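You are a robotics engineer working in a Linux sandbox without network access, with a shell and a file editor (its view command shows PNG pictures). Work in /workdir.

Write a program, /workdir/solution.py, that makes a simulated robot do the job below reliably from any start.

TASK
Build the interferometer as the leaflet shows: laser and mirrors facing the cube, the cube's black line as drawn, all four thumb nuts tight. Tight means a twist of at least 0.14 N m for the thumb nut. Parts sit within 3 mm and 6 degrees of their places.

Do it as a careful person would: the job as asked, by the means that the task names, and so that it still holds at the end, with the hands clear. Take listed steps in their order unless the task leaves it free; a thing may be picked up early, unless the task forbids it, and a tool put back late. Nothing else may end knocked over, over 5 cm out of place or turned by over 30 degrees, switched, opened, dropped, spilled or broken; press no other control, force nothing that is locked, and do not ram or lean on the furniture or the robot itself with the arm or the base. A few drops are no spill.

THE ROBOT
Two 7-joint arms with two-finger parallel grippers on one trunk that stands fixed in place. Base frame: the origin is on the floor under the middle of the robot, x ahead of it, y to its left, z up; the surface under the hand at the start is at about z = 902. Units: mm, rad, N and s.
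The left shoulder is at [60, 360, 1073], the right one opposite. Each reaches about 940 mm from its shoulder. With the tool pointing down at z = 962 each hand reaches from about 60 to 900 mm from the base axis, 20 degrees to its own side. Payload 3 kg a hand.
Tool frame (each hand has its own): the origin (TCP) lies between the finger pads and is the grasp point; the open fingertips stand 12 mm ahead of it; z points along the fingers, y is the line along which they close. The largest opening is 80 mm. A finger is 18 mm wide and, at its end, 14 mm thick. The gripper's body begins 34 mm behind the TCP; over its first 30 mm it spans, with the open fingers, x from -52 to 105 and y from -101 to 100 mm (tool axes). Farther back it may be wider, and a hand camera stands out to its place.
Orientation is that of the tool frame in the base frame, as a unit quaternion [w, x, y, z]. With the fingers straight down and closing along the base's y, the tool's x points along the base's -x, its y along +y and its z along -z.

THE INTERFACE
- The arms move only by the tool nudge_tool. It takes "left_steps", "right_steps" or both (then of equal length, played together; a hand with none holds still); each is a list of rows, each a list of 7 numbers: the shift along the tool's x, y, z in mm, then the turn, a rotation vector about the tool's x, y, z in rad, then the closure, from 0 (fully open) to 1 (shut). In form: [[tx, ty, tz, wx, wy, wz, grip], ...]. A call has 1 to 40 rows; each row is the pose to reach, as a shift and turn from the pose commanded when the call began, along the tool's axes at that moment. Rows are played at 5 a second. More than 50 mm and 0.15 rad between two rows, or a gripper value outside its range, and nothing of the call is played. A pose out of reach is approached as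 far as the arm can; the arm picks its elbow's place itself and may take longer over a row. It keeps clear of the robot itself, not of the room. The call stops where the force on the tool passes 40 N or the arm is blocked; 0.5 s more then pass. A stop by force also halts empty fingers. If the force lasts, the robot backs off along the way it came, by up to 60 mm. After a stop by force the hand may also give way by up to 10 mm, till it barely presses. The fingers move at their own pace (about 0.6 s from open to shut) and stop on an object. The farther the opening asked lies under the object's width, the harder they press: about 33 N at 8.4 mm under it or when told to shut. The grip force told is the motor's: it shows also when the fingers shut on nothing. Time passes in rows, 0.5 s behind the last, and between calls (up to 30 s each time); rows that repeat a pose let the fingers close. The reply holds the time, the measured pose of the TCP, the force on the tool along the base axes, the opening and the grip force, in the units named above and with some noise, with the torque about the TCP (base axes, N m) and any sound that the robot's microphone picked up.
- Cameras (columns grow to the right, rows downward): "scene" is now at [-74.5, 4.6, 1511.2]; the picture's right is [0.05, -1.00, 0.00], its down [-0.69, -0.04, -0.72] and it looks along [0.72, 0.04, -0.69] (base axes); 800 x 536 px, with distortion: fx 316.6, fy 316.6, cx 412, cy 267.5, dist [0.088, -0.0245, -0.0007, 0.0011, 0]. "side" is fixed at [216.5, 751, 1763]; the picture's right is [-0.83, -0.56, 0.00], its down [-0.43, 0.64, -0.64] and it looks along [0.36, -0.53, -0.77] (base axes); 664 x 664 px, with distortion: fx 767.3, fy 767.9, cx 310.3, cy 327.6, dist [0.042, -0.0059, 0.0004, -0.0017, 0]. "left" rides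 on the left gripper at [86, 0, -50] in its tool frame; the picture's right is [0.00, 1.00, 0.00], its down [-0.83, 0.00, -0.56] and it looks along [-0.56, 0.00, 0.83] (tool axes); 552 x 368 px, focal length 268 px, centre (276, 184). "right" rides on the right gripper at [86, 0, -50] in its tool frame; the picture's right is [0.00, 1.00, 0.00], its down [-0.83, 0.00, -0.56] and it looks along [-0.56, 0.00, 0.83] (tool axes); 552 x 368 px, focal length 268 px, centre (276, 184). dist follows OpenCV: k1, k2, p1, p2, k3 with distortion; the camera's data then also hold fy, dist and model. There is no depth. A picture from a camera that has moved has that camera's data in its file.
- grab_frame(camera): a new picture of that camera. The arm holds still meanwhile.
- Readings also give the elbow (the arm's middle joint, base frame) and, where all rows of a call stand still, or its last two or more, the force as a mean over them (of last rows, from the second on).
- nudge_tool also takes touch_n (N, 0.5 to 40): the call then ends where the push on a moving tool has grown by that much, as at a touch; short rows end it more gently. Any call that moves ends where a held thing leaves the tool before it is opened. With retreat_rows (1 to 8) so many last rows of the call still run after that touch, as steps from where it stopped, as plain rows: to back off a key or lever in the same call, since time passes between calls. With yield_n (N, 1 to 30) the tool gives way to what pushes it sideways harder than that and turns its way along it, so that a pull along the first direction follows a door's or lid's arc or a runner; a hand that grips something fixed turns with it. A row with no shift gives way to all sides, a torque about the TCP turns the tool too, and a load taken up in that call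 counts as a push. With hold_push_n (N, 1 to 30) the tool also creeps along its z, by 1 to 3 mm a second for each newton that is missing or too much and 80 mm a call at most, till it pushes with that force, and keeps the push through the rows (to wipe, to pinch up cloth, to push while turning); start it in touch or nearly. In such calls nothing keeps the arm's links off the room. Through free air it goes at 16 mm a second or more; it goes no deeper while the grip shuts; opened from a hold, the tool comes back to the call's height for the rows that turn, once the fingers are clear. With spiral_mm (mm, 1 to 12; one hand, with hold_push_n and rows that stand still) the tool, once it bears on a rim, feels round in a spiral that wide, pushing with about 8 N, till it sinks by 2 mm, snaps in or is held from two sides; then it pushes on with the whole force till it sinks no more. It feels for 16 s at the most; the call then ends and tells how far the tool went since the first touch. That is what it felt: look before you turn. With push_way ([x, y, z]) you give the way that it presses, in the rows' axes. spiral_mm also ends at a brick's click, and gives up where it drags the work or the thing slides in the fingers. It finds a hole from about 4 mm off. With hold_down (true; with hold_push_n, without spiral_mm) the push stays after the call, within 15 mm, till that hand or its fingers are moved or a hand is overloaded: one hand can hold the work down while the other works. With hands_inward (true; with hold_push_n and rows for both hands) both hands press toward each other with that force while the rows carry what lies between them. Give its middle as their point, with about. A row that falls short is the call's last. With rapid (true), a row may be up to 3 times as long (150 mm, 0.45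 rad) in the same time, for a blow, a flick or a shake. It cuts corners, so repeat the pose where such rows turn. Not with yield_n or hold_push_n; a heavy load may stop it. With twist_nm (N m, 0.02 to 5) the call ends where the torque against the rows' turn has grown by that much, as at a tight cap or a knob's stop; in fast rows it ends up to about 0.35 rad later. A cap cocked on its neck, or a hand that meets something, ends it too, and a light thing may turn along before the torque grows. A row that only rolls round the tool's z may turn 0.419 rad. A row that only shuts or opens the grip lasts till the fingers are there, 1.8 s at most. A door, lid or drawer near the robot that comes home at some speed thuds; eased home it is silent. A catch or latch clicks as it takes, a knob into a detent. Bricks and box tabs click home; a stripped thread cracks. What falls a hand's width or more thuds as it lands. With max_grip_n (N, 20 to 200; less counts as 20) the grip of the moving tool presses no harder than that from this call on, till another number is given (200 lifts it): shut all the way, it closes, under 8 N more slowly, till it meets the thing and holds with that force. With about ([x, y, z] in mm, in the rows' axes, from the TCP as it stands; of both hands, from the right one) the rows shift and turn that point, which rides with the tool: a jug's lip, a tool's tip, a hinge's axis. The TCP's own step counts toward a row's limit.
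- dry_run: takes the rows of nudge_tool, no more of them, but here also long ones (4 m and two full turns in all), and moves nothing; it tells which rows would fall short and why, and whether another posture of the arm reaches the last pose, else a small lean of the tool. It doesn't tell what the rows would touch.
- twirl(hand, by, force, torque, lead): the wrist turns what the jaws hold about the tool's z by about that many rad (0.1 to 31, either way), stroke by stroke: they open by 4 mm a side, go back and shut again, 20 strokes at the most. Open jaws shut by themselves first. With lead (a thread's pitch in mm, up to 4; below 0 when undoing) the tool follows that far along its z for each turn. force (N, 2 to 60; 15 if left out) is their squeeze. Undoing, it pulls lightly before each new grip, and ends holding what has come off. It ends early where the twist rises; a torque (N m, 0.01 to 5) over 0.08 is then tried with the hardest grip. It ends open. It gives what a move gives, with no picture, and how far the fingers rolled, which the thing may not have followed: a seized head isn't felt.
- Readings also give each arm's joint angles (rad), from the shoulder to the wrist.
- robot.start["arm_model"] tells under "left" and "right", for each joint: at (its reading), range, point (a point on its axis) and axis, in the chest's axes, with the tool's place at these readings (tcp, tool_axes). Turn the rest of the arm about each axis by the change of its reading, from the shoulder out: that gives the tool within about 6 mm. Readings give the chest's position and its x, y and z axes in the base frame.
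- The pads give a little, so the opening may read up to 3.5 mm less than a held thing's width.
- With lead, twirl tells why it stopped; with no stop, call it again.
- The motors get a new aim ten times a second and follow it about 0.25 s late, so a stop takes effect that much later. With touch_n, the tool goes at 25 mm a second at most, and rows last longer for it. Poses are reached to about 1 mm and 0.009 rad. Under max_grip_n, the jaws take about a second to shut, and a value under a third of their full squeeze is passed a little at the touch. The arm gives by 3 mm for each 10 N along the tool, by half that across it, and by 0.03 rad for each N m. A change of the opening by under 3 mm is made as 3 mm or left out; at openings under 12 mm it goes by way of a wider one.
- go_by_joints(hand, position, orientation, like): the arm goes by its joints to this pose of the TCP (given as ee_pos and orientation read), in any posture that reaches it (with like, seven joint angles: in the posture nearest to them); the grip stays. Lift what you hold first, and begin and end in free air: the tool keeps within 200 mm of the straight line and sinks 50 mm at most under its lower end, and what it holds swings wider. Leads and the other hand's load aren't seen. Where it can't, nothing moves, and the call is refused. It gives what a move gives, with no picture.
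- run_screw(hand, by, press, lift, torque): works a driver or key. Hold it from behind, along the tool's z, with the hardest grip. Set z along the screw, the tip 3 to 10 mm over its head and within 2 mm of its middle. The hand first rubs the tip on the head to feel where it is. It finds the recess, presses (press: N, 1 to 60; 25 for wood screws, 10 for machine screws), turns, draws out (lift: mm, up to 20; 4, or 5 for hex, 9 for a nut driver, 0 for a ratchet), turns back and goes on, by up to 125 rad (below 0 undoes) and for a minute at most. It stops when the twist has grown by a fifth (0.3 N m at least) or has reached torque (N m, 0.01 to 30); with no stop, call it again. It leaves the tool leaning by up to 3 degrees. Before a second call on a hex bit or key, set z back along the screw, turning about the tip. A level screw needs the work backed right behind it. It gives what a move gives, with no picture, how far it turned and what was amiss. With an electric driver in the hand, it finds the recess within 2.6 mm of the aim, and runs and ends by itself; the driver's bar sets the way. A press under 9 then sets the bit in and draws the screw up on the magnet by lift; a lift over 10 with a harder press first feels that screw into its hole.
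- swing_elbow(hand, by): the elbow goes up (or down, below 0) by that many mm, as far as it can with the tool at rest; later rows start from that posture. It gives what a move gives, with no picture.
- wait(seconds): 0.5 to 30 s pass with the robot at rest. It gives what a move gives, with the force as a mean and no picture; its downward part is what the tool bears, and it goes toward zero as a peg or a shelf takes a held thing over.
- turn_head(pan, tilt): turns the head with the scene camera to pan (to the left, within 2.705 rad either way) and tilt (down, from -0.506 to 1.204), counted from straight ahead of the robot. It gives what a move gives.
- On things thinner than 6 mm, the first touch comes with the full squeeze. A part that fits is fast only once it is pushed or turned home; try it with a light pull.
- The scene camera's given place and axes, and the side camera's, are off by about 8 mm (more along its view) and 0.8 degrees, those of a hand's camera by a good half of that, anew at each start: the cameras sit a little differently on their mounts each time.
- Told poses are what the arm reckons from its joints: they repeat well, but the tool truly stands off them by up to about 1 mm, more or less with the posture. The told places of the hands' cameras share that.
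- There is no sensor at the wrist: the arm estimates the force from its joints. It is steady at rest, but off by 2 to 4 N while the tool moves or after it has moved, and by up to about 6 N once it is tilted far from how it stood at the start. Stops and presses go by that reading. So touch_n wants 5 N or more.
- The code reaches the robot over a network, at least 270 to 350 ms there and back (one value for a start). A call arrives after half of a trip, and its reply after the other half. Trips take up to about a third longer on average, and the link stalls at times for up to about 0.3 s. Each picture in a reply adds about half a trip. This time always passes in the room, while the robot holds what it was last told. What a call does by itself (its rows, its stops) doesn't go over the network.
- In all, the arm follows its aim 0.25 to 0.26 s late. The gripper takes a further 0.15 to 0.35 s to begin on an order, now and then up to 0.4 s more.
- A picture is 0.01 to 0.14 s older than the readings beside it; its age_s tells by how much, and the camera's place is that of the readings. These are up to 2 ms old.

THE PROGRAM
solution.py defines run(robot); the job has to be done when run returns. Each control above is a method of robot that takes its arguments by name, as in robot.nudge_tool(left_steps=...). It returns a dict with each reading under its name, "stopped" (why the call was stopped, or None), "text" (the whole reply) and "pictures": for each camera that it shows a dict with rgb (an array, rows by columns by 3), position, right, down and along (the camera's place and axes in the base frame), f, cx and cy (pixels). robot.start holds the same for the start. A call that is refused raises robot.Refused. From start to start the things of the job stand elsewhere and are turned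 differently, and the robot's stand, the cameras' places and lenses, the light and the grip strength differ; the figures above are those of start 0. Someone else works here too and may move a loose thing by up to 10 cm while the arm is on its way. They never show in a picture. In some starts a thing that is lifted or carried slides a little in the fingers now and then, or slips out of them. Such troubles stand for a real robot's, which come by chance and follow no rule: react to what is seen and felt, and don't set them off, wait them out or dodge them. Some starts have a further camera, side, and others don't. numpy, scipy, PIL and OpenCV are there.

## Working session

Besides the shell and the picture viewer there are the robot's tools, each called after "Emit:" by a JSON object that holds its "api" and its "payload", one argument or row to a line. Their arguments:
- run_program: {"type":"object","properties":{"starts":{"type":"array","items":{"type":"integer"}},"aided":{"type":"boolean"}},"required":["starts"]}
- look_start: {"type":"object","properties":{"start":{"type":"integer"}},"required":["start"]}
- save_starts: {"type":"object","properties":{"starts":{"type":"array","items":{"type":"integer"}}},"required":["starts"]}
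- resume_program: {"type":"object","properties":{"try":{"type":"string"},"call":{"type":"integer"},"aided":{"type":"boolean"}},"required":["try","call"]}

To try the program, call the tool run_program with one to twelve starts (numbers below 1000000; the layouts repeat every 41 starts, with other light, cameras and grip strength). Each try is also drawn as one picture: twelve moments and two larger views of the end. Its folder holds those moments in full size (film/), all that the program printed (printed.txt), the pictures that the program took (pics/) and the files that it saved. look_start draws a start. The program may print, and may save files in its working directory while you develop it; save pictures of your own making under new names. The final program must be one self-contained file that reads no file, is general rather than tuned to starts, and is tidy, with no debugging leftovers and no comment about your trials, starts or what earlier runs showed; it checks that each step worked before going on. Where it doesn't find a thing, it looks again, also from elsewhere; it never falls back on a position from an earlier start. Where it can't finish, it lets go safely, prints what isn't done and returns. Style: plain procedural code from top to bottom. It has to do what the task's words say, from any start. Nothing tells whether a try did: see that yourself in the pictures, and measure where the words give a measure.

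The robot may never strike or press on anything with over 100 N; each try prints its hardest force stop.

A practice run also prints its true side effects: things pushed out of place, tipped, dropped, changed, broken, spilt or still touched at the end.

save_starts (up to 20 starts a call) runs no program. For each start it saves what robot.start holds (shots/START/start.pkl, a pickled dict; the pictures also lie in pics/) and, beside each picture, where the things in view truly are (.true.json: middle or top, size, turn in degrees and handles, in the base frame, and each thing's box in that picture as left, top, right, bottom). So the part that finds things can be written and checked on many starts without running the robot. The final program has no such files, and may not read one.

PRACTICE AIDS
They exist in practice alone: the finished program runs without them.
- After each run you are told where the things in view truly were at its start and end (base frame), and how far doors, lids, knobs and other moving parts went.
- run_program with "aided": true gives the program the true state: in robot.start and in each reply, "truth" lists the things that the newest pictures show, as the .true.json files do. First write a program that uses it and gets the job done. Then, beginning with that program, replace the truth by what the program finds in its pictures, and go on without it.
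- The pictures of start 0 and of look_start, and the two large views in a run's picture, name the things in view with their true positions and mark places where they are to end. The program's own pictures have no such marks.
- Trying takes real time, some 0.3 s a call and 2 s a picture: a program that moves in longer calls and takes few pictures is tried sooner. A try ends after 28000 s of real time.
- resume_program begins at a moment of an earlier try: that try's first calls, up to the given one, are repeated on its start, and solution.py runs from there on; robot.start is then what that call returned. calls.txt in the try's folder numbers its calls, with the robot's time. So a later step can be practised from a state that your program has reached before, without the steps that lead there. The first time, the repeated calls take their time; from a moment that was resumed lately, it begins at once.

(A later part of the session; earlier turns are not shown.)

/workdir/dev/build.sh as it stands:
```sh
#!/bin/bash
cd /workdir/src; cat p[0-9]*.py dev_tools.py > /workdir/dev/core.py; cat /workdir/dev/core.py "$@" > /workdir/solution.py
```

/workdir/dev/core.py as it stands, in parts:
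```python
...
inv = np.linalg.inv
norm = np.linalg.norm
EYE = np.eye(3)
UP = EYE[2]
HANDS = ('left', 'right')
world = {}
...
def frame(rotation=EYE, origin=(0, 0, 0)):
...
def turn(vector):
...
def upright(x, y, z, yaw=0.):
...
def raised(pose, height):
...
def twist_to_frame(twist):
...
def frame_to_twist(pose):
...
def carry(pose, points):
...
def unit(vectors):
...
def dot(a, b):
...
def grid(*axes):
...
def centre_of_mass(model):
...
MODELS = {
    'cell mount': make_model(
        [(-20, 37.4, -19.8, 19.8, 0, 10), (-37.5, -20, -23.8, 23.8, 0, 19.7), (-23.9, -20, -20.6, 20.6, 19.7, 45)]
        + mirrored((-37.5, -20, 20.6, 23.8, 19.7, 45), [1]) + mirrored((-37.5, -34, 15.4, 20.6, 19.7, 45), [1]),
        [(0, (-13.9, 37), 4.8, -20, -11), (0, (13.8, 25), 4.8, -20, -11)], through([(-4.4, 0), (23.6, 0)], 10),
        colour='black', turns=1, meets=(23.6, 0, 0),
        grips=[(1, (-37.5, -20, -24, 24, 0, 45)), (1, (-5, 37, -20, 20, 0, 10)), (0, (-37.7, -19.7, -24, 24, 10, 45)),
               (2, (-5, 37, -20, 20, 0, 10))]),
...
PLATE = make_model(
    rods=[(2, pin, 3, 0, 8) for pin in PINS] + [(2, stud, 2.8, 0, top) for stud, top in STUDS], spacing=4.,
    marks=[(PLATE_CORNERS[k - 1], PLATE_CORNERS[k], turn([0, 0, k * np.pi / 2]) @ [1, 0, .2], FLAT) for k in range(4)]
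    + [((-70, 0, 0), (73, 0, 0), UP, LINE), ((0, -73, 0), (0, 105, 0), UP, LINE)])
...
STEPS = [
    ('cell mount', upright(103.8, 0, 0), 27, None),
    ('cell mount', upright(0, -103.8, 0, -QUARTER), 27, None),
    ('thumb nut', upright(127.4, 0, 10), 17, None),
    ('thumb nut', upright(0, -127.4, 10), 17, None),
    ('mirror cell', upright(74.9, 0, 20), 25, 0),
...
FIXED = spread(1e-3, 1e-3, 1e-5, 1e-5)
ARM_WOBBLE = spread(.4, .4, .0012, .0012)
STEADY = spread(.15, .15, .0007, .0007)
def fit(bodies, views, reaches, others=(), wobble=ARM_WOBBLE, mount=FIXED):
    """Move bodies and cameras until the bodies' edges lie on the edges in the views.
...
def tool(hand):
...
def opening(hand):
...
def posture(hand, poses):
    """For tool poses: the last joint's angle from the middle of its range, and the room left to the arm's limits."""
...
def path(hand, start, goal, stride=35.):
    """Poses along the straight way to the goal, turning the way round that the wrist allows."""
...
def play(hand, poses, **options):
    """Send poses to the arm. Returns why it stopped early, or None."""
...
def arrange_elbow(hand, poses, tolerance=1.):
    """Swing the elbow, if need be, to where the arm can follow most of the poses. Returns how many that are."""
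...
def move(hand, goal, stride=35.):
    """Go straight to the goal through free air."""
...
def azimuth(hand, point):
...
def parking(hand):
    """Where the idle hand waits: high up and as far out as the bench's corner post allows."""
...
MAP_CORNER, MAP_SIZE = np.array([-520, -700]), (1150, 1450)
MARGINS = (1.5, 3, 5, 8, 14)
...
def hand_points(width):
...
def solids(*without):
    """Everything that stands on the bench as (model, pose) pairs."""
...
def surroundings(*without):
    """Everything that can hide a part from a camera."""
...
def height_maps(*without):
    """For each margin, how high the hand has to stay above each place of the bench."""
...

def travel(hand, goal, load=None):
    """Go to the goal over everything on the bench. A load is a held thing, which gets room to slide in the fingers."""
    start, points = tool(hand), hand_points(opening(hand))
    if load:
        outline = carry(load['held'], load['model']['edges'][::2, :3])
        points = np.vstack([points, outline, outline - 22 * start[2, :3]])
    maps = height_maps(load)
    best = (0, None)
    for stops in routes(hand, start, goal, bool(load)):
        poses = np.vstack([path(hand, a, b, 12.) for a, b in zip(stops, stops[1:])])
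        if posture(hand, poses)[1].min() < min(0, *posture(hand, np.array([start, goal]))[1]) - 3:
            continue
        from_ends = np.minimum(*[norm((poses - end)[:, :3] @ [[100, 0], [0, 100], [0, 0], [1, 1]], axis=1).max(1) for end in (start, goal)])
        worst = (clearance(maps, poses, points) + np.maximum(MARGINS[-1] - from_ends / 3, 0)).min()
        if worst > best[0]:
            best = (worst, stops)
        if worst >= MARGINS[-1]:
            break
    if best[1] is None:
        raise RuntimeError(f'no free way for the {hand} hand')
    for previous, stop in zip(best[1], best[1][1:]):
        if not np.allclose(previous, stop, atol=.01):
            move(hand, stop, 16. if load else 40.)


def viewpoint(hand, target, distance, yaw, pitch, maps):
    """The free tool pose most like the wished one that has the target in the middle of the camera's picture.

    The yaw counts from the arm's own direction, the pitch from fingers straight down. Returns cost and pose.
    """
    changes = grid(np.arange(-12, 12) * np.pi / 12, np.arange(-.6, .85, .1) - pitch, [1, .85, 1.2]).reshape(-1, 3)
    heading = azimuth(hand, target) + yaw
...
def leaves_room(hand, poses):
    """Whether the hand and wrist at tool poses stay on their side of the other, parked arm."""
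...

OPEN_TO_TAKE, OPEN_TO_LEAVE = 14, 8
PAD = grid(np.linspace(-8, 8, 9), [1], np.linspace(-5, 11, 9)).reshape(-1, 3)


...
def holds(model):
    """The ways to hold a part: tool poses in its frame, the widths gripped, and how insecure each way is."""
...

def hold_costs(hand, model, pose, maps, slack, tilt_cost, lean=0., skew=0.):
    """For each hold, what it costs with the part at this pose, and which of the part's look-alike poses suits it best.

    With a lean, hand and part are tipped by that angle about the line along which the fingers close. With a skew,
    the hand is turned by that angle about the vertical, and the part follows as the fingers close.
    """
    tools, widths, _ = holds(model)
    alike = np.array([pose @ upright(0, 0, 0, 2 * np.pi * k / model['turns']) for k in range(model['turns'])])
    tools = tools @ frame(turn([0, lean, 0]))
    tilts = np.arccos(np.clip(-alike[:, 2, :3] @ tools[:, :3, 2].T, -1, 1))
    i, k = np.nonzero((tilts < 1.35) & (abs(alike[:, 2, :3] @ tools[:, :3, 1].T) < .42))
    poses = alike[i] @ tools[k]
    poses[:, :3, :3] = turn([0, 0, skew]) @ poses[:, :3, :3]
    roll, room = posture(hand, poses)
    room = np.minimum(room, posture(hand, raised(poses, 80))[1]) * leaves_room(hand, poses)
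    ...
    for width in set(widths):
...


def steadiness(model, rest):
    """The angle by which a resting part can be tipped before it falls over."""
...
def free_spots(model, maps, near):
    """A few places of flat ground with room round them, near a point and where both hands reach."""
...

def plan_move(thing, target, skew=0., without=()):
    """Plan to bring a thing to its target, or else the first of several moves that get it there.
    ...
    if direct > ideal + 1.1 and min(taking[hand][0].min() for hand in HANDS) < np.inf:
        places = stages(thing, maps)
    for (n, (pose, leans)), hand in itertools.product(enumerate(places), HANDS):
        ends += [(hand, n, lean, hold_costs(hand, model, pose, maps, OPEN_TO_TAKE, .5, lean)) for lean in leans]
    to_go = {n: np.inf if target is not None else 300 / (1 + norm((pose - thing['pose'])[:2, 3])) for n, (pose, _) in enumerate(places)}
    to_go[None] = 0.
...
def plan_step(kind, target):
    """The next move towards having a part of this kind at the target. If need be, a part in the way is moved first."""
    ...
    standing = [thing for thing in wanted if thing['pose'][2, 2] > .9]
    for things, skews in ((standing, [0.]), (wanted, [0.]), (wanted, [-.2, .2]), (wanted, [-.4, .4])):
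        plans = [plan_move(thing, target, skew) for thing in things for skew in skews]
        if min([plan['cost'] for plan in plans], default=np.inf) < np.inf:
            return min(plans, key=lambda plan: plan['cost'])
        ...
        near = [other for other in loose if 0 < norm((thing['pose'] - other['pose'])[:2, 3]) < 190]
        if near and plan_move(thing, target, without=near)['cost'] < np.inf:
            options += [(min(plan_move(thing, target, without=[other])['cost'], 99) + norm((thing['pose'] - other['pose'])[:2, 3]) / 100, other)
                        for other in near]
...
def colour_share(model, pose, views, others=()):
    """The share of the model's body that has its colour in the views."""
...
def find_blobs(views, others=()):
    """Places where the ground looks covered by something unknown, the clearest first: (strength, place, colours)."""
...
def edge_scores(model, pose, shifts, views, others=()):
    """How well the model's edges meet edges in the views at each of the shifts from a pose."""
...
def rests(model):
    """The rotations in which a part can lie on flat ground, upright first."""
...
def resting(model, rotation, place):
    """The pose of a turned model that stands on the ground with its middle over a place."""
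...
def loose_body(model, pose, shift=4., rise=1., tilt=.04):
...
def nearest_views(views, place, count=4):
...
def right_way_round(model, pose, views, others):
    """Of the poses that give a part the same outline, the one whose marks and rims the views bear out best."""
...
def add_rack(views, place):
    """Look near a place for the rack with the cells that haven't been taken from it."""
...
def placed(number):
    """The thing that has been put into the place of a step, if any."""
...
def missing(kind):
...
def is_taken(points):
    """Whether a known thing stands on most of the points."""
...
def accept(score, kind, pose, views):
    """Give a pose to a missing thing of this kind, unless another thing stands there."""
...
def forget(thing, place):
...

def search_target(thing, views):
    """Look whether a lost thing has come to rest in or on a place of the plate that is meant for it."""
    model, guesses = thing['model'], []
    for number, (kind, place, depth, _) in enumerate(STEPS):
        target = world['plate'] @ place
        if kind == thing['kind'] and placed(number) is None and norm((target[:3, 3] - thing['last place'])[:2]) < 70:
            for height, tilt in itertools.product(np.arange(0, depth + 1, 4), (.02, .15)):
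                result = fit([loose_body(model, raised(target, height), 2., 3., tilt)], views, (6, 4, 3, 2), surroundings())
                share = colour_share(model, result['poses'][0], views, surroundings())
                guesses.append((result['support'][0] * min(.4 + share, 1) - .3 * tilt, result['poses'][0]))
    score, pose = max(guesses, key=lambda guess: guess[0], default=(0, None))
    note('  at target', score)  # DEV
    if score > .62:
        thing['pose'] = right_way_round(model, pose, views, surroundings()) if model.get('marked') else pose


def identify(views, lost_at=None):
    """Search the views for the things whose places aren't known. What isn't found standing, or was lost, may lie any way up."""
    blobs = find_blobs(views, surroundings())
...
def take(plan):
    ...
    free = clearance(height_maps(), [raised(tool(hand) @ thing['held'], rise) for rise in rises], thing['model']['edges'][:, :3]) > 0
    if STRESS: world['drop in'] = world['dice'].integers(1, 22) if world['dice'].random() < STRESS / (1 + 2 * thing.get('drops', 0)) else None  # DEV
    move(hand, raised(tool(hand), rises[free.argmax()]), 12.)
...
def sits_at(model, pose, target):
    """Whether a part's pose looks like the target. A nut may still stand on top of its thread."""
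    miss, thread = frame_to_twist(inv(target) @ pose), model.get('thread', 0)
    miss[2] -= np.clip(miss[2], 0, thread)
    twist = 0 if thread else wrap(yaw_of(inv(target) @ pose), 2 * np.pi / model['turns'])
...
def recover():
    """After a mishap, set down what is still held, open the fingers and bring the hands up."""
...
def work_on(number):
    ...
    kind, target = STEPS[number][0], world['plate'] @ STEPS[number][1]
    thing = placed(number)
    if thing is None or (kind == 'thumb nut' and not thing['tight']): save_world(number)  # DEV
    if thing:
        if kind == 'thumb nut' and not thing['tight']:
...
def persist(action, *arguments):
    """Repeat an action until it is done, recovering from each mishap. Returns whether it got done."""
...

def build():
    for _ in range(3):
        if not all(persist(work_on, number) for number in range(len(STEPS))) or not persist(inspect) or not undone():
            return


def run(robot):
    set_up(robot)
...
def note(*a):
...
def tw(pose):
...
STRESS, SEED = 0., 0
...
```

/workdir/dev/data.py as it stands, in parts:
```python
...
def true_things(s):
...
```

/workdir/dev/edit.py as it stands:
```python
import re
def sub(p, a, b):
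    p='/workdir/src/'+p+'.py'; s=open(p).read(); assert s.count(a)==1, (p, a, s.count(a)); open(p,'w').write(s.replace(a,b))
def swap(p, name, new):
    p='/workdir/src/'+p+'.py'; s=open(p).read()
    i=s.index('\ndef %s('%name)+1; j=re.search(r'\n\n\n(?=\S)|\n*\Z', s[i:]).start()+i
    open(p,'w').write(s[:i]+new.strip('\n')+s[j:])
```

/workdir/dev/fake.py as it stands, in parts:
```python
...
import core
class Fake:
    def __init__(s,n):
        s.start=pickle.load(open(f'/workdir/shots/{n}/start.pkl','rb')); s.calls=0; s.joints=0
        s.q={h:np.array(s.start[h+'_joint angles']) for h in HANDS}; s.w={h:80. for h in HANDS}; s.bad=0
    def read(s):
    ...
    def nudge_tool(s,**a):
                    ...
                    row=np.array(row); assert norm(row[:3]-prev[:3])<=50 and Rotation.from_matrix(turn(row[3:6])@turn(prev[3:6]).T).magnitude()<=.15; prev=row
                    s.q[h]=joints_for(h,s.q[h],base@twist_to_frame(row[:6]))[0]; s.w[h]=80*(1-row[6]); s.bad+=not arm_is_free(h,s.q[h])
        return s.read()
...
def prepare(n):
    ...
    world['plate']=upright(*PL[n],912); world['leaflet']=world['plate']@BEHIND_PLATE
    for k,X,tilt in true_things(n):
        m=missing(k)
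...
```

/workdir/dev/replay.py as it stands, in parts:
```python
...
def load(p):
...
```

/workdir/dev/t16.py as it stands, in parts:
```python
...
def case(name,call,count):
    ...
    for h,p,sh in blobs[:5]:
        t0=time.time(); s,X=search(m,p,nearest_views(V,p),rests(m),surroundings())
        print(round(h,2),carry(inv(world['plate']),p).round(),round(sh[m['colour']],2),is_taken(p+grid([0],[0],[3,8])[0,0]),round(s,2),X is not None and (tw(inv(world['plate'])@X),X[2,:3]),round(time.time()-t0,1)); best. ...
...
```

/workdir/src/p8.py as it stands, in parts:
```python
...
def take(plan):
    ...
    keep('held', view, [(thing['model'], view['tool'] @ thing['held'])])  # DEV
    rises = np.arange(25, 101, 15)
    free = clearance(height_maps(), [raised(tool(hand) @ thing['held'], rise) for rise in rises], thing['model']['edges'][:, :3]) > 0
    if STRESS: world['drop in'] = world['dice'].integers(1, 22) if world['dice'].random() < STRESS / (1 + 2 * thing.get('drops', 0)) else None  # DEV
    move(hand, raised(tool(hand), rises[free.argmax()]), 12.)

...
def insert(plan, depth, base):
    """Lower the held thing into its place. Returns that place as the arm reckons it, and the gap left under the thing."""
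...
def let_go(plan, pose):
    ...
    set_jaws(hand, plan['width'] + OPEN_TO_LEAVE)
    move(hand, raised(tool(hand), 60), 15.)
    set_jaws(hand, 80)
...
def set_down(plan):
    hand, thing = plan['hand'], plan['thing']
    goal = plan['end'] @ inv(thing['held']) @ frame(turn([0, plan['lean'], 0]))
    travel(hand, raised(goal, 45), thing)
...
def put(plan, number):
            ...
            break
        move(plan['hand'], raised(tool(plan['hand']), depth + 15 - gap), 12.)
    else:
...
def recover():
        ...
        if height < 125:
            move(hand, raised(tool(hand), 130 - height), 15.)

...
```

```bash
cd /workdir; cat > /tmp/w/e2.py <<'E'
import sys; sys.path.insert(0,'/workdir/dev')
from edit import *
swap('p5','clearance','''
def shortfalls(maps, poses, points):
    """For each height map and pose, how far points that ride with the pose reach below that map."""
    poses = (inv(world['plate']) @ np.reshape(poses, (-1, 4, 4))).astype(np.float32)
    found = []
    for some in np.array_split(poses, len(poses) * len(points) // 100000 + 1):
        moved = some[:, :3, :3] @ points.T.astype(np.float32) + some[:, :3, 3:]
        row, column = [np.clip(moved[:, k] - int(MAP_CORNER[k]) + .5, 0, MAP_SIZE[k] - 1).astype(np.int32) for k in (0, 1)]
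        cell = row * MAP_SIZE[1] + column
        found.append([(height.ravel()[cell] - moved[:, 2]).max(1) for height in maps])
    return np.hstack(found)


def clearance(maps, poses, points):
    """For each pose, the widest margin that points riding with it keep from everything (0 if they touch)."""
    poses = np.reshape(poses, (-1, 4, 4))
    hopeful = shortfalls(maps[:1], poses, points[::17])[0] < 0
    margins = np.zeros(len(poses))
    margins[hopeful] = (np.array(MARGINS)[:, None] * (shortfalls(maps, poses[hopeful], points) < 0)).max(0)
    return margins
''')
swap('p5','routes','''
def routes(hand, start, goal, stride):
    """Ways to the goal as poses: the straight one, and bent ones that draw the hand in or out at either end."""
    for pulls in itertools.product((0, 50, 120, 220, -70), repeat=2):
        stops = [start, goal]
        for end, pull in zip((start, goal), pulls):
            way = azimuth(hand, end[:3, 3])
            stops[-1:-1] = [upright(-pull * np.cos(way), -pull * np.sin(way), 0) @ end] * bool(pull)
        yield np.vstack([[start]] + [path(hand, a, b, stride) for a, b in zip(stops, stops[1:])])
''')
swap('p5','travel','''
def travel(hand, goal, load=None):
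    """Go to the goal over everything on the bench.

    A load is a held thing. It gets room to slide in the fingers, but so that a fall does little harm it is carried no
    higher than that and kept away from the placed parts.
    """
    start, points, stride = tool(hand), hand_points(opening(hand)), 15. if load else 32.
    built = np.reshape([thing['pose'][:2, 3] for thing in world['things'] if load and thing['step'] is not None], (-1, 2))
    if load:
        outline = carry(load['held'], load['model']['edges'][::2, :3])
        points = np.vstack([points, outline, outline - 22 * start[2, :3]])
    maps, least_room = height_maps(load), min(0, *posture(hand, np.array([start, goal]))[1]) - 3
    best = (np.inf, None)
    for route in routes(hand, start, goal, stride):
        index, heights = np.arange(len(route)), route[:, 2, 3]
        needed = heights + shortfalls(maps, route, points)
        lowest = np.where((index % index[-1] > 0) & bool(load), heights.min(), heights)
        exposed = (norm(route[:, None, :2, 3] - built, axis=2) < 65).any(1)
        for widest in range(len(MARGINS)):
            floor = np.maximum(needed[np.minimum(2 * np.minimum(index, index[::-1]), widest), index], lowest)
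            poses = route.copy()
            poses[:, 2, 3] = (floor - stride * np.maximum(abs(index[:, None] - index) - .5, 0)).max(1)
            cost = stride * (1 + (poses[:, 2, 3] - heights.min()) / 60 + 5 * exposed).sum() + 6000 / MARGINS[widest]
            if cost < best[0] and posture(hand, poses)[1].min() > least_room:
                best = (cost, poses)
    if best[1] is None:
        raise RuntimeError(f'no free way for the {hand} hand')
    poses = best[1]
    follow(hand, np.vstack([path(hand, start, poses[0], stride), poses[1:], path(hand, poses[-1], goal, stride)]))
''')
swap('p4','move','''
def follow(hand, poses):
    """Go through the poses in free air."""
    while len(poses):
        count = arrange_elbow(hand, poses)
        stopped = play(hand, poses[:count]) if count else 'no room for the arm'
        miss = frame_to_twist(inv(poses[count - 1]) @ tool(hand))
        if stopped or norm(miss[:3]) > 12 or norm(miss[3:]) > .08:
            raise RuntimeError(f'the {hand} hand did not arrive ({stopped})')
        poses = poses[count:]


def rise(hand, height):
    follow(hand, path(hand, tool(hand), raised(tool(hand), height), 14.))
''')
import re
s=open('/workdir/src/p8.py').read()
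s=s.replace("move(hand, raised(tool(hand), rises[free.argmax()]), 12.)","rise(hand, lifts[free.argmax()])").replace("rises = np.arange(25, 101, 15)","lifts = np.arange(25, 101, 15)").replace("raised(tool(hand) @ thing['held'], rise) for rise in rises","raised(tool(hand) @ thing['held'], lift) for lift in lifts")
s=s.replace("move(hand, raised(tool(hand), 60), 15.)","rise(hand, 60)").replace("move(plan['hand'], raised(tool(plan['hand']), depth + 15 - gap), 12.)","rise(plan['hand'], depth + 15 - gap)").replace("move(hand, raised(tool(hand), 130 - height), 15.)","rise(hand, 130 - height)")
assert ' move(' not in s
open('/workdir/src/p8.py','w').write(s)
sub('p4',"def rise(hand","def go_up(hand")
s=open('/workdir/src/p8.py').read(); s=re.sub(r'\brise\((hand|plan)',r'go_up(\1',s); open('/workdir/src/p8.py','w').write(s)

swap('p6','hold_costs','''
def tipped(model, pose, tools, lean):
    """Tool poses that hold a resting part tipped over the edge of its foot, and whether it falls back from there."""
    corners, centre = carry(pose, model['corners']), carry(pose, centre_of_mass(model))
    feet = corners[corners[:, 2] < corners[:, 2].min() + 1]
    way = np.sign(lean) * unit(np.cross(tools[:, :3, 1], UP))
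    pivot = feet[(way @ feet.T).argmax(1)]
    tips = np.tile(frame(), (len(tools), 1, 1))
    tips[:, :3, :3] = Rotation.from_rotvec(abs(lean) * np.cross(UP, way)).as_matrix()
    tips[:, :3, 3] = pivot - dot(tips[:, :3, :3], pivot[:, None])[..., 0]
    tips[:, 2, 3] = corners[:, 2].min() - (tips[:, 2, :3] @ corners.T).min(1)
    return tips @ tools, np.arctan2(dot(pivot - centre, way)[:, 0], centre[2] - pivot[:, 2]) > abs(lean) + .1


def hold_costs(hand, model, pose, maps, slack, tilt_cost, lean=0., skew=0.):
    """For each hold, what it costs with the part at this pose, and which of the part's look-alike poses suits it best.

    With a lean, hand and part are tipped by that angle about the line along which the fingers close. With a skew,
    the hand is turned by that angle about the vertical, and the part follows as the fingers close.
    """
    tools, widths, _ = holds(model)
    alike = np.array([pose @ upright(0, 0, 0, 2 * np.pi * k / model['turns']) for k in range(model['turns'])])
    costs = np.full((len(alike), len(tools)), np.inf)
    i, k = np.nonzero((alike[:, 2, :3] @ tools[:, :3, 2].T < -np.cos(1.35 + abs(lean))) & (abs(alike[:, 2, :3] @ tools[:, :3, 1].T) < .42))
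    poses = alike[i] @ tools[k]
    if lean and len(poses):
        poses, falls_back = tipped(model, pose, poses, lean)
        i, k, poses = [values[falls_back & (poses[:, 2, 2] < -np.cos(1.35))] for values in (i, k, poses)]
    poses[:, :3, :3] = turn([0, 0, skew]) @ poses[:, :3, :3]
    roll, room = posture(hand, poses)
    room = np.minimum(room, posture(hand, raised(poses, 80))[1]) * leaves_room(hand, poses)
    margin = np.zeros(len(poses))
    for width in set(widths[k]):
        chosen = (room > 0) & (widths[k] == width)
        margin[chosen] = clearance(maps, poses[chosen], hand_points(min(width + slack, 80)))
    cost = tilt_cost * np.arccos(np.clip(-poses[:, 2, 2], -1, 1)) + 1 / np.maximum(margin, 1) + .3 * np.maximum(1 - room / 25, 0)
    cost += .03 * abs(roll) + 2 * abs(lean)
    for failed in world['failures'][hand]:
        cost += .4 * (norm((poses - failed)[:, :3] * [100, 100, 100, 1], axis=(1, 2)) < 50)
    costs[i, k] = np.where(margin > 0, cost, np.inf)
    return costs.min(0), alike, costs.argmin(0)
''')
swap('p6','stages','''
def stages(thing, maps, any_way_up):
    """Poses in which a thing can be set down on the way."""
    model, found = thing['model'], []
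    spots = free_spots(model, maps, carry(thing['pose'], model['middle']))
    for rest in rests(model) if any_way_up else [EYE]:
        yaws = np.arange(0, 2 * np.pi / (model['turns'] if abs(rest[2, 2]) > .99 else 1), np.pi / 4)
        if steadiness(model, rest) > .2 and rest[2, 2] > thing['pose'][2, 2] - .5:
            found += [resting(model, turn([0, 0, yaw]) @ rest, spot) for spot in spots for yaw in yaws]
    return found
''')
sub('p6','def plan_move(thing, target, skew=0., without=()):','def plan_move(thing, target, skew=0., leans=(0.,), without=()):')
sub('p6',"places = stages(thing, maps)","places = stages(thing, maps, len(leans) > 1)")
sub('p6',"for (n, (pose, leans)), hand in itertools.product(enumerate(places), HANDS):\n        ends += [(hand, n, lean, hold_costs(hand, model, pose, maps, OPEN_TO_TAKE, .5, lean)) for lean in leans]",
 "for (n, pose), hand, lean in itertools.product(enumerate(places), HANDS, leans):\n        ends.append((hand, n, lean, hold_costs(hand, model, pose, maps, OPEN_TO_TAKE, .5, lean)))")
sub('p6',"for n, (pose, _) in enumerate(places)}","for n, pose in enumerate(places)}")
sub('p6','''    for things, skews in ((standing, [0.]), (wanted, [0.]), (wanted, [-.2, .2]), (wanted, [-.4, .4])):
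        plans = [plan_move(thing, target, skew) for thing in things for skew in skews]
''','''    for things, skews, leans in ((standing, [0.], LEANS[:1]), (wanted, [0.], LEANS[:3]), (wanted, [0.], LEANS), (wanted, [-.2, .2, -.4, .4], LEANS)):
        plans = [plan_move(thing, target, skew, leans) for thing in things for skew in skews]
''')
sub('p6',"plan_move(thing, target, without=near)","plan_move(thing, target, 0., LEANS, near)")
sub('p6',"plan_move(thing, target, without=[other])","plan_move(thing, target, 0., LEANS, [other])")
sub('p6',"OPEN_TO_TAKE, OPEN_TO_LEAVE = 14, 8\n","OPEN_TO_TAKE, OPEN_TO_LEAVE = 14, 8\nLEANS = (0., -.22, .22, -.45, .45, -.7, .7)\n")
sub('p8',"goal = plan['end'] @ inv(thing['held']) @ frame(turn([0, plan['lean'], 0]))","goal = tipped(thing['model'], plan['end'], (plan['end'] @ inv(thing['held']))[None], plan['lean'])[0][0]")

swap('p7','search','''
def tumble(model, tries, views, others):
    """Let the best of the tried poses breed tipped and shifted ones, for a part that leans on something."""
    dice, shifts = np.random.default_rng(0), grid(*[np.arange(-7.5, 8, 2.5)] * 3).reshape(-1, 3)
    for width in (.3, .3, .2, .12, .07):
        tries = sorted(tries, key=lambda item: -item[0])
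        parents = []
        for _, pose in tries:
            if len(parents) < 100 * width and all(norm((pose - other)[:3] * [1, 1, 1, .03]) > width for other in parents):
                parents.append(pose)
        for pose in parents * 12:
            child = pose @ frame(EYE, model['middle']) @ frame(turn(dice.normal(0, width, 3))) @ frame(EYE, -model['middle'])
            scores = edge_scores(model, child, shifts, views, others)
            tries.append((scores.max(), frame(EYE, shifts[scores.argmax()]) @ child))
    return tries


def search(model, place, views, rotations, others=(), leaning=False):
    """The best pose of a model that rests near a place in one of the rotations. Returns its score and the pose."""
    span = 9 + .8 * model['radius']
    shifts = grid(*[np.arange(-span, span + 1, 3.)] * 2, [0, 9] if leaning else [0]).reshape(-1, 3)
    shifts = shifts[norm(shifts, axis=1) < span]
    tries = []
    for rotation in rotations:
        period = 2 * np.pi / (model.get('turns', 1) if abs(rotation[2, 2]) > .99 else 1)
        for yaw in np.arange(0, period, min(4.5 / model['radius'], .27)):
            pose = resting(model, turn([0, 0, yaw]) @ rotation, place)
            scores = edge_scores(model, pose, shifts, views, others)
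            shift = shifts[scores.argmax()]
            tries.append((scores.max(), frame(EYE, shift) @ pose if leaning else resting(model, pose[:3, :3], place + shift)))
    if leaning:
        tries = tumble(model, tries, views, others)
    best = (0., None)
    for _, pose in sorted(tries, key=lambda item: -item[0])[:3 + len(rotations)]:
        result = fit([loose_body(model, pose, 4., 4., .15) if leaning else loose_body(model, pose)], views, (4, 3, 2), others)
        score = result['support'][0]
        if 'colour' in model:
            score *= min(.4 + colour_share(model, result['poses'][0], views, others), 1)
        if score > best[0]:
            best = (score, result['poses'][0])
    return best
''')
E
python3 /tmp/w/e2.py; dev/build.sh; sed -i "s/s,X=search(m,p,nearest_views(V,p),rests(m),surroundings())/s,X=search(m,p,nearest_views(V,p),rests(m),surroundings(),len(sys.argv)>4)/" dev/t16.py; cd /tmp/w; python3 /workdir/dev/t16.py 021_start3 115 6 lean
```

```text
['cell mount'] [143.05 -24.18  -0.12]
2.19 [124. -99.   0.] 1.0 False 0.57 (array([147.6, -80.7,  22.9, 164.2,  30.6, -64.1]), array([-0.66, -0.1 , -0.74])) 30.6
1.44 [ 169. -117.  -12.] 0.9 False 0.56 (array([147.5, -80.8,  22.9, 163.7,  30.5, -64.2]), array([-0.66, -0.1 , -0.74])) 30.5
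1.46 [ 142. -159.  -12.] 1.0 False 0.49 (array([ 167.9, -132.1,  -10.2,  108.9,  112.5,   24.7]), array([-0.05,  0.47, -0.88])) 32.3
1.46 [ 106. -159.  -12.] 1.0 False 0.43 (array([ 129.5, -113.7,   -5.2,  112.7, -113. ,   -9.1]), array([ 0.17,  0.32, -0.93])) 32.9
1.36 [  73. -159.  -12.] 1.0 False 0.37 (array([ 120.7, -158.6,   -3.5, -135.5,   37.3,   14. ]), array([-0.33, -0.55, -0.76])) 32.8
```

View /workdir/v/a.png

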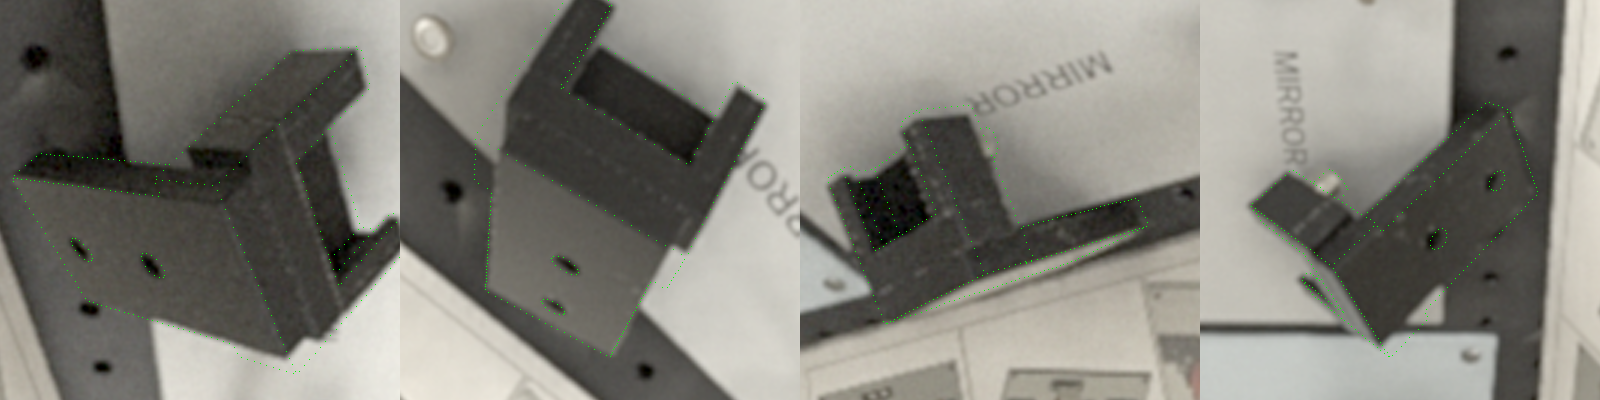

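```bash
cd /workdir; cat > /tmp/w/e3.py <<'E'
import sys; sys.path.insert(0,'/workdir/dev')
from edit import *
sub('p2',"[(-20, 37.4, -19.8, 19.8, 0, 10), (-37.5, -20, -23.8, 23.8, 0, 19.7),","[(-37.5, 37.4, -19.8, 19.8, 0, 10), (-37.5, -20, -23.8, 23.8, 10, 19.7),")
sub('p2',"(1, (-37.5, -20, -24, 24, 0, 45))","(1, (-37.5, -20, -24, 24, 10, 45))")
swap('p7','identify','''
def guesses_at(blob, views, manner):
    """Guesses (score, kind, pose, views) at which missing thing is standing, lying or leaning at a blob."""
    _, place, shares = blob
    near, guesses = nearest_views(views, place), []
    if world['rack'] is None and shares['red'] + shares['blue'] > .1:
        add_rack(near, place)
    coloured = max(shares[name] for name in ('red', 'blue', 'orange', 'brass', 'green')) > .5
    for kind, model in MODELS.items():
        likely = shares[model['colour']] > .15 or (model['colour'] in ('white', 'slate') and not coloured)
        if likely and missing(kind) and not is_taken(place + grid([0], [0], [3, 8])[0, 0]):
            score, pose = search(model, place, near, [EYE] if manner == 'standing' else rests(model), surroundings(), manner == 'leaning')
            guesses.append((score - .04 * (manner == 'leaning'), kind, pose, near))
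    return sorted(guesses, key=lambda guess: -guess[0])


def identify(views, lost_at=None):
    """Search the views for the things whose places aren't known. What isn't found standing, or was lost, may lie any way up."""
    blobs = find_blobs(views, surroundings())
    if lost_at is not None:
        blobs = sorted(blobs, key=lambda blob: norm(blob[1] - lost_at) / 150 - blob[0])[:12]
    doubtful, promising = [], []
    for manner, sure in (('standing', .66), ('lying', .72), ('leaning', .72))[lost_at is not None:]:
        if manner == 'leaning':
            blobs = [blob for _, blob in sorted(promising, key=lambda item: -item[0])[:4]]
        for blob in blobs:
            guesses = guesses_at(blob, views, manner)
            if guesses and guesses[0][0] > sure:
                accept(*guesses[0])
            elif guesses and manner != 'standing':
                doubtful += guesses
                promising.append((guesses[0][0] + .1 * blob[0], blob))
    for guess in sorted(doubtful, key=lambda guess: -guess[0]):
        if guess[0] > .48:
            accept(*guess)
''')
swap('p7','search_target','''
def search_target(thing, views):
    """Look whether a lost thing has come to rest in or on a place of the plate that is meant for it."""
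    model, guesses = thing['model'], []
    for number, (kind, place, depth, _) in enumerate(STEPS):
        target = world['plate'] @ place
        if kind == thing['kind'] and placed(number) is None and norm((target[:3, 3] - thing['last place'])[:2]) < 70 and views:
            cameras = fit([(PLATE, world['plate'], world['plate'], FIXED)], views, (4, 3, 2), solids(), 2 * ARM_WOBBLE)['cameras']
            views = [dict(view, camera=camera) for view, camera in zip(views, cameras)]
            for height, tilt in itertools.product(np.arange(0, depth + 1, 4), (.02, .15)):
                result = fit([loose_body(model, raised(target, height), 2., 3., tilt)], views, (6, 4, 3, 2), surroundings(), STEADY)
                share = colour_share(model, result['poses'][0], views, surroundings())
                guesses.append((result['support'][0] * min(.4 + share, 1) - .3 * tilt, result['poses'][0]))
    score, pose = max(guesses, key=lambda guess: guess[0], default=(0, None))
    if guesses: note('  at target', score, tw(inv(target) @ pose))  # DEV
    if score > .62:
        thing['pose'] = right_way_round(model, pose, views, surroundings()) if model.get('marked') else pose
''')
E
python3 /tmp/w/e3.py; dev/build.sh; cd /tmp/w; cat > x.py <<'E'
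import sys; sys.path.insert(0,'/workdir/dev')
from t16 import *
import core
core.note=lambda *a:print(*a); core.keep=lambda *a:None
V,lost=case('021_start3',83,3); t=lost[0] if lost else None
print(t['kind'],t['last place']); search_target(t,V); print([sits_at(t['model'],t['pose'],world['plate']@STEPS[0][1])])
V,lost=case('021_start3',115,3); t=lost[0]; t0=time.time(); identify(V,t['last place']); print(time.time()-t0)
for u in world['things']:
    if u is not t and u['kind']=='cell mount': u['step']=0; u['pose']=world['plate']@STEPS[0][1]
for k in range(4):
    t0=time.time(); plan=plan_step('cell mount',world['plate']@STEPS[1][1]); H=plan['hold']
    print(round(time.time()-t0),plan['thing']['kind'],plan['hand'],plan['cost'],plan['final'],plan['lean'],plan['skew'],plan['end'][2,:3],np.degrees([np.arccos(-(plan[k]@H)[2,2]) for k in('start','end')]),flush=True)
    plan['thing']['pose']=plan['end']
    if plan['final']: break
E
timeout 570 python3 x.py
```

```text
cell mount [709.8  113.3  912.19]
  at target 0.7190503136367394 [  -0.4 -176.5   -3.1    0.3    0.7  -90.7]
[np.False_]
  found cell mount 0.6154273298199087 [147.  -80.9  22.5 163.9  30.4 -64.7]
89.9663474559784
118 cell mount right 4.104170863170233 False -0.7 0.0 [0. 0. 1.] [ 26.13 112.5 ]
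0 cell mount right 0.5570899460868508 True 0.0 0.0 [-0.  0.  1.] [0.   0.05]
```

```bash
cd /workdir; python3 - <<'E'
import sys; sys.path.insert(0,'/workdir/dev')
from edit import *
sub('p8',"miss[2] -= np.clip(miss[2], 0, thread)","miss[2] -= np.clip(miss[2], -3, thread)")
E
dev/build.sh; cat dev/t12.py
```

```text
from fake import *
import time
for n in map(int,sys.argv[1:]):
    r=prepare(n); t0=time.time(); out=[]
    try:
        for h in HANDS: move(h,parking(h))
        for h in HANDS:
            for (x,y),d,yaw,p in PLATE_LOOKS:
                park(other_hand(h)); travel(h,viewpoint(h,carry(world['plate'],[x,y,0]),d,side_of(h)*yaw,p,height_maps())[1])
            for x,y in BENCH_LOOKS:
                pl=carry(world['plate'],[x,25+side_of(h)*y,0]); travel(h,viewpoint(h,pl,290,-.5*azimuth(h,pl),-.3,height_maps())[1])
    except RuntimeError as e: out.append(f'SURVEY {e}')
    j0=r.joints
    for number,(kind,place,depth,base) in enumerate(STEPS):
        for attempt in range(4):
            try: plan=plan_step(kind,world['plate']@place)
            except RuntimeError:
                out.append(f'{number} INF'); t=[t for t in world['things'] if t['kind']==kind and t['step'] is None][0]; t.update(pose=world['plate']@place,step=number); break
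            h,t,H=plan['hand'],plan['thing'],plan['hold']
            if t['kind']!=kind or plan['skew']: out.append((t['kind'],plan['skew']))
            tl=np.degrees([np.arccos(-(plan[k]@H)[2,2]) for k in('start','end')])
            if not plan['final'] or (number!=6 and tl[1]>18): out.append('%d%s%s c%.1f %d/%d'%(number,h[0],'' if plan['final'] else '*',plan['cost'],*tl.round()))
            try:
                park(other_hand(h)); set_jaws(h,80); g=grasp_pose(plan,plan['start']); travel(h,raised(g,max(60,997-g[2,3]))); set_jaws(h,plan['width']+14); move(h,g); set_jaws(h,plan['width'])
                t['held']=inv(H); move(h,raised(g,25)); travel(h,raised(plan['end'],depth*plan['final']+6)@H,t); move(h,plan['end']@H); t['pose']=plan['end']; move(h,raised(tool(h),60))
            except RuntimeError as e: out.append(f'{number} {e}'); t['pose']=plan['end']
            if plan['final']: t['step']=number; break
    print(n,PL[n],'%ds calls %d joints %d+%d bad %d'%(time.time()-t0,r.calls,j0,r.joints-j0,r.bad),out,flush=True)
```

```bash
cd /workdir; python3 - <<'E'
s=open('dev/t12.py').read()
s=s.replace("import time\n","import time\ndef move(h,g): follow(h,path(h,tool(h),g))\n").replace("        for h in HANDS: move(h,parking(h))\n","")
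s=s.replace("except RuntimeError:\n","except LookupError:\n").replace("travel(h,raised(plan['end'],depth*plan['final']+6)@H,t);","r.z=[]; travel(h,raised(plan['end'],depth*plan['final']+45)@H,t); Z.append((len(r.z),int(np.mean(r.z)-g[2,3])));").replace("out=[]\n","out=[]; Z=[]\n").replace("out,flush","out,Z,flush")
open('dev/t12.py','w').write(s)
s=open('dev/fake.py').read()
s=s.replace("s.bad=0\n","s.bad=0; s.z=[]\n").replace("s.w[h]=80*(1-row[6]);","s.w[h]=80*(1-row[6]); s.z.append((base@twist_to_frame(row[:6]))[2,3]);")
s=s.replace("    for k,X,tilt in true_things(n):","""    for kind,*_ in STEPS:
        world['things'].append(dict(kind=kind,model=MODELS[kind],slot=None,tight=False)); forget(world['things'][-1],world['plate'][:3,3])
    for k,X,tilt in true_things(n):""")
s=s.replace("class Fake:\n","class Fake:\n    class Refused(Exception): pass\n")
open('dev/fake.py','w').write(s)
E
cd /tmp/w; (timeout 560 python3 /workdir/dev/t12.py 0 3 5 12 > a.txt 2>&1 &) ; timeout 560 python3 /workdir/dev/t12.py 14 13 27 29 > b.txt 2>&1; sleep 5; cat a.txt b.txt
```

```text
0 (585, -37) 65s calls 195 joints 0+2 bad 0 [] [(28, 50), (22, 49), (23, 43), (10, 54), (30, 64), (33, 42), (41, 54), (18, 53), (29, 70), (35, 55), (14, 85), (33, 50), (38, 43), (36, 40), (44, 39), (41, 31)]
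3 (685, 113) 76s calls 234 joints 4+27 bad 0 ['4r* c0.7 0/0', '11r* c1.0 0/0', '12r* c1.6 23/23'] [(23, 56), (18, 43), (34, 47), (19, 46), (32, 29), (23, 54), (27, 56), (47, 53), (28, 42), (18, 76), (32, 86), (26, 57), (24, 32), (21, 72), (31, 38), (24, 62), (35, 42), (40, 43), (33, 34)]
5 (685, -37) 58s calls 218 joints 0+7 bad 0 ['12r* c2.0 38/38', '13l* c1.1 23/22'] [(39, 43), (22, 40), (27, 45), (28, 34), (28, 69), (32, 45), (28, 51), (31, 44), (26, 62), (35, 54), (16, 80), (20, 73), (41, 36), (24, 62), (52, 33), (30, 39), (45, 38), (23, 35)]
12 (585, -137) 41s calls 203 joints 27+23 bad 0 ['10l* c1.3 30/30'] [(22, 57), (26, 38), (24, 56), (16, 40), (29, 70), (32, 45), (22, 41), (33, 43), (31, 65), (33, 57), (24, 33), (23, 74), (43, 46), (33, 45), (32, 47), (38, 43), (26, 36)]
14 (685, -87) 100s calls 214 joints 0+1 bad 0 [('lens cell', 0.0), '12r* c1.0 0/0', '12r* c2.9 45/45'] [(28, 54), (21, 46), (28, 41), (21, 43), (27, 70), (25, 62), (24, 40), (42, 35), (19, 75), (29, 54), (19, 64), (41, 46), (44, 35), (35, 39), (33, 54), (20, 48), (17, 55), (23, 38)]
13 (585, 63) 51s calls 216 joints 13+38 bad 0 ['6l* c2.3 0/0'] [(21, 52), (29, 71), (26, 53), (23, 36), (31, 45), (29, 51), (41, 26), (22, 64), (24, 48), (23, 100), (26, 71), (25, 59), (39, 49), (37, 43), (36, 56), (39, 45), (32, 33)]
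27 (685, 63) 55s calls 215 joints 2+12 bad 0 ['11r* c1.0 0/0', '12r c1.4 23/22'] [(22, 53), (23, 51), (22, 44), (22, 37), (27, 62), (32, 44), (35, 44), (28, 47), (23, 76), (19, 73), (20, 67), (24, 27), (25, 67), (41, 41), (33, 37), (40, 42), (35, 33)]
29 (635, 113) 55s calls 221 joints 14+72 bad 0 ['2r c1.6 23/23', '11r* c1.7 23/23', '12r* c2.3 45/45'] [(20, 54), (23, 51), (41, 42), (10, 50), (26, 61), (28, 57), (45, 43), (44, 39), (22, 67), (31, 52), (19, 80), (53, 33), (24, 68), (55, 33), (24, 62), (41, 38), (38, 44), (29, 37)]
```

```bash
cd /workdir; python3 - <<'E'
import sys; sys.path.insert(0,'/workdir/dev')
from edit import *
sub('p8',"integers(1, 22)","integers(1, 38)")
sub('p8',"""    thing = placed(number)
""","""    thing = placed(number)
    if STRESS and thing: thing['tight'] = True  # DEV
""")
sub('p8',"""def build():
""","""def build():
    if STRESS:  # DEV
        for number, (kind, _, _, base) in enumerate(STEPS):  # DEV
            base = {2: 0, 3: 1, 10: 9, 11: 10, 12: 10}.get(number, base)  # DEV
            if (base is None or placed(base)) and not persist(work_on, number): note('FAILED', number); persist(lambda: recover() or True)  # DEV
        return  # DEV
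""")
E
echo "STRESS, SEED = .75, 1" > src/tail_stress.py; dev/build.sh tail_stress.py
```

```text
(no output)
```

Emit:
{"api": "run_program", "payload": {
  "starts": [6,8]
}}

```text
start 6: the program ran to its end; ended at 2073 s after 871 calls; force stops 1, the hardest at 40 N; side effects: none; picture: runs/022_start6/film.png
truly, at the start (base frame, mm): cell mount middle [596.0, -287.0, 924.0], turned 150.0 degrees; cell mount middle [348.0, -242.0, 922.0], turned -10.0 degrees; mirror cell middle [710.0, -307.0, 933.0], turned -90.0 degrees; mirror cell middle [710.0, -362.0, 933.0], turned -90.0 degrees; lens cell middle [710.0, -252.0, 933.0], turned -90.0 degrees; lens holder middle [464.0, 480.0, 922.0], turned 24.0 degrees; prism table middle [549.0, 340.0, 918.0], turned -146.0 degrees; splitter cube middle [575.0, 271.0, 915.0], turned 176.0 degrees; viewing screen middle [371.0, 221.0, 934.0], turned -129.0 degrees; laser riser middle [662.0, 253.0, 917.0], turned -118.0 degrees; laser head middle [360.0, 343.0, 914.0], turned 112.0 degrees; clamp bridge middle [837.0, 325.0, 918.0], turned -103.0 degrees; thumb nut middle [308.0, -142.0, 910.0], turned 76.0 degrees; thumb nut middle [833.0, -427.0, 910.0], turned 0.0 degrees; thumb nut middle [420.0, -376.0, 910.0], turned -139.0 degrees; thumb nut middle [515.0, -324.0, 912.0], turned 91.0 degrees
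truly, at the end (base frame, mm): cell mount middle [688.0, -37.0, 934.0], turned 1.0 degrees; cell mount middle [585.0, -141.0, 934.0], turned -91.0 degrees; mirror cell middle [586.0, -112.0, 959.0], turned -90.0 degrees; mirror cell middle [659.0, -38.0, 959.0], turned 0.0 degrees; lens cell middle [711.0, -253.0, 933.0], turned -90.0 degrees; lens holder middle [585.0, 28.0, 934.0], turned 90.0 degrees; prism table middle [585.0, -37.0, 928.0], turned -90.0 degrees; splitter cube middle [585.0, -38.0, 952.0], turned 90.0 degrees; viewing screen middle [512.0, -37.0, 946.0], turned -90.0 degrees; laser riser middle [585.0, 110.0, 927.0], turned -90.0 degrees; laser head middle [586.0, 106.0, 952.0], turned -90.0 degrees; clamp bridge middle [585.0, 110.0, 956.0], turned -90.0 degrees; thumb nut middle [585.0, -164.0, 938.0], turned 104.0 degrees; thumb nut middle [608.0, 110.0, 991.0], turned 47.0 degrees; thumb nut middle [562.0, 110.0, 991.0], turned -88.0 degrees; thumb nut middle [712.0, -37.0, 938.0], turned 68.0 degrees
Trouble: the cell mount slipped out of the fingers.
Trouble: the cell mount slipped out of the fingers.
Trouble: the thumb nut slipped out of the fingers.
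Trouble: the thumb nut slipped out of the fingers.
Trouble: the thumb nut slipped out of the fingers.
Trouble: the mirror cell slipped out of the fingers.
Trouble: no free way for the left hand.
Trouble: row 1 steps farther than a row can; nothing moved.
Trouble: the laser head slipped out of the fingers.
Trouble: the clamp bridge slipped out of the fingers.
Trouble: the thumb nut slipped out of the fingers.
Trouble: the thumb nut slipped out of the fingers.
Trouble: the lens holder slipped out of the fingers.
Trouble: the lens holder slipped out of the fingers.
Trouble: the lens cell slipped out of the fingers.
Trouble: no lens cell can be taken.
Trouble: no lens cell can be taken.
Trouble: no lens cell can be taken.
Not done: step 15, the lens cell, is not in its place.

start 8: the program ran to its end; ended at 3399 s after 1093 calls; force stops 0; side effects: none; picture: runs/022_start8/film.png
truly, at the start (base frame, mm): cell mount middle [631.0, -265.0, 924.0], turned -173.0 degrees; cell mount middle [472.0, -327.0, 924.0], turned 162.0 degrees; mirror cell middle [745.0, -321.0, 933.0], turned -93.0 degrees; mirror cell middle [742.0, -376.0, 933.0], turned -93.0 degrees; lens cell middle [747.0, -266.0, 933.0], turned -93.0 degrees; lens holder middle [714.0, 246.0, 924.0], turned 23.0 degrees; prism table middle [550.0, 418.0, 918.0], turned 23.0 degrees; splitter cube middle [506.0, 79.0, 913.0], turned 56.0 degrees; viewing screen middle [398.0, 143.0, 934.0], turned 80.0 degrees; laser riser middle [927.0, 318.0, 915.0], turned 11.0 degrees; laser head middle [720.0, 418.0, 916.0], turned 60.0 degrees; clamp bridge middle [589.0, 241.0, 920.0], turned -135.0 degrees; thumb nut middle [426.0, -152.0, 910.0], turned 28.0 degrees; thumb nut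 middle [397.0, -518.0, 910.0], turned -160.0 degrees; thumb nut middle [846.0, -489.0, 910.0], turned 78.0 degrees; thumb nut middle [533.0, -233.0, 912.0], turned 146.0 degrees
truly, at the end (base frame, mm): cell mount middle [635.0, -140.0, 934.0], turned -88.0 degrees; cell mount middle [738.0, -37.0, 934.0], turned 0.0 degrees; mirror cell middle [634.0, -112.0, 959.0], turned -88.0 degrees; mirror cell middle [710.0, -37.0, 959.0], turned -1.0 degrees; lens cell middle [635.0, 28.0, 959.0], turned -90.0 degrees; lens holder middle [635.0, 27.0, 934.0], turned -90.0 degrees; prism table middle [635.0, -37.0, 928.0], turned -90.0 degrees; splitter cube middle [635.0, -37.0, 952.0], turned 90.0 degrees; viewing screen middle [416.0, -53.0, 908.0], turned -3.0 degrees; laser riser middle [929.0, 319.0, 915.0], turned 17.0 degrees; laser head middle [720.0, 418.0, 916.0], turned 60.0 degrees; clamp bridge middle [589.0, 241.0, 920.0], turned -135.0 degrees; thumb nut middle [638.0, -75.0, 922.0], turned 4.0 degrees; thumb nut middle [762.0, -37.0, 938.0], turned 76.0 degrees; thumb nut middle [846.0, -489.0, 910.0], turned 78.0 degrees; thumb nut middle [635.0, -164.0, 938.0], turned 162.0 degrees
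no free way for the left hand.
Trouble: no free way for the left hand.
Trouble: no free way for the left hand.
Trouble: no free way for the left hand.
Trouble: no free way for the left hand.
Trouble: the splitter cube slipped out of the fingers.
Trouble: the laser riser is not where it should be.
Trouble: the laser riser is not where it should be.
Trouble: the laser riser is not where it should be.
Trouble: the laser riser is not where it should be.
Trouble: the laser riser is not where it should be.
Trouble: the laser riser is not where it should be.
Trouble: the laser riser is not where it should be.
Trouble: the laser riser is not where it should be.
Trouble: the laser riser is not where it should be.
Trouble: the laser riser is not where it should be.
Trouble: the laser riser is not where it should be.
Trouble: the laser riser is not where it should be.
Trouble: the laser riser is not where it should be.
Trouble: the laser riser is not where it should be.
Trouble: the laser riser is not where it should be.
Trouble: the laser riser is not where it should be.
Trouble: the laser riser is not where it should be.
Trouble: the laser riser is not where it should be.
Trouble: the laser riser is not where it should be.
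Trouble: the laser riser is not where it should be.
Trouble: the lens holder slipped out of the fingers.
Trouble: the lens cell slipped out of the fingers.
Trouble: no free way for the right hand.
Trouble: no free way for the right hand.
Trouble: no free way for the right hand.
Trouble: no free way for the right hand.
Trouble: no free way for the right hand.
Trouble: no free way for the right hand.
Trouble: no free way for the right hand.
Trouble: no free way for the right hand.
Trouble: no free way for the right hand.
Trouble: no free way for the right hand.
Trouble: no free way for the right hand.
Trouble: no free way for the right hand.
Trouble: no free way for the right hand.
Trouble: no free way for the right hand.
Trouble: no free way for the right hand.
Trouble: no free way for the right hand.
Trouble: no free way for the right hand.
Trouble: no free way for the right hand.
Trouble: no free way for the right hand.
Trouble: no free way for the right hand.
Not done: step 9, the laser riser, is not in its place; step 10, the laser head, is not in its place; step 11, the clamp bridge, is not in its place; step 12, the thumb nut, is not in its place; step 13, the thumb nut, is not in its place; step 16, the viewing screen, is not in its place.
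```

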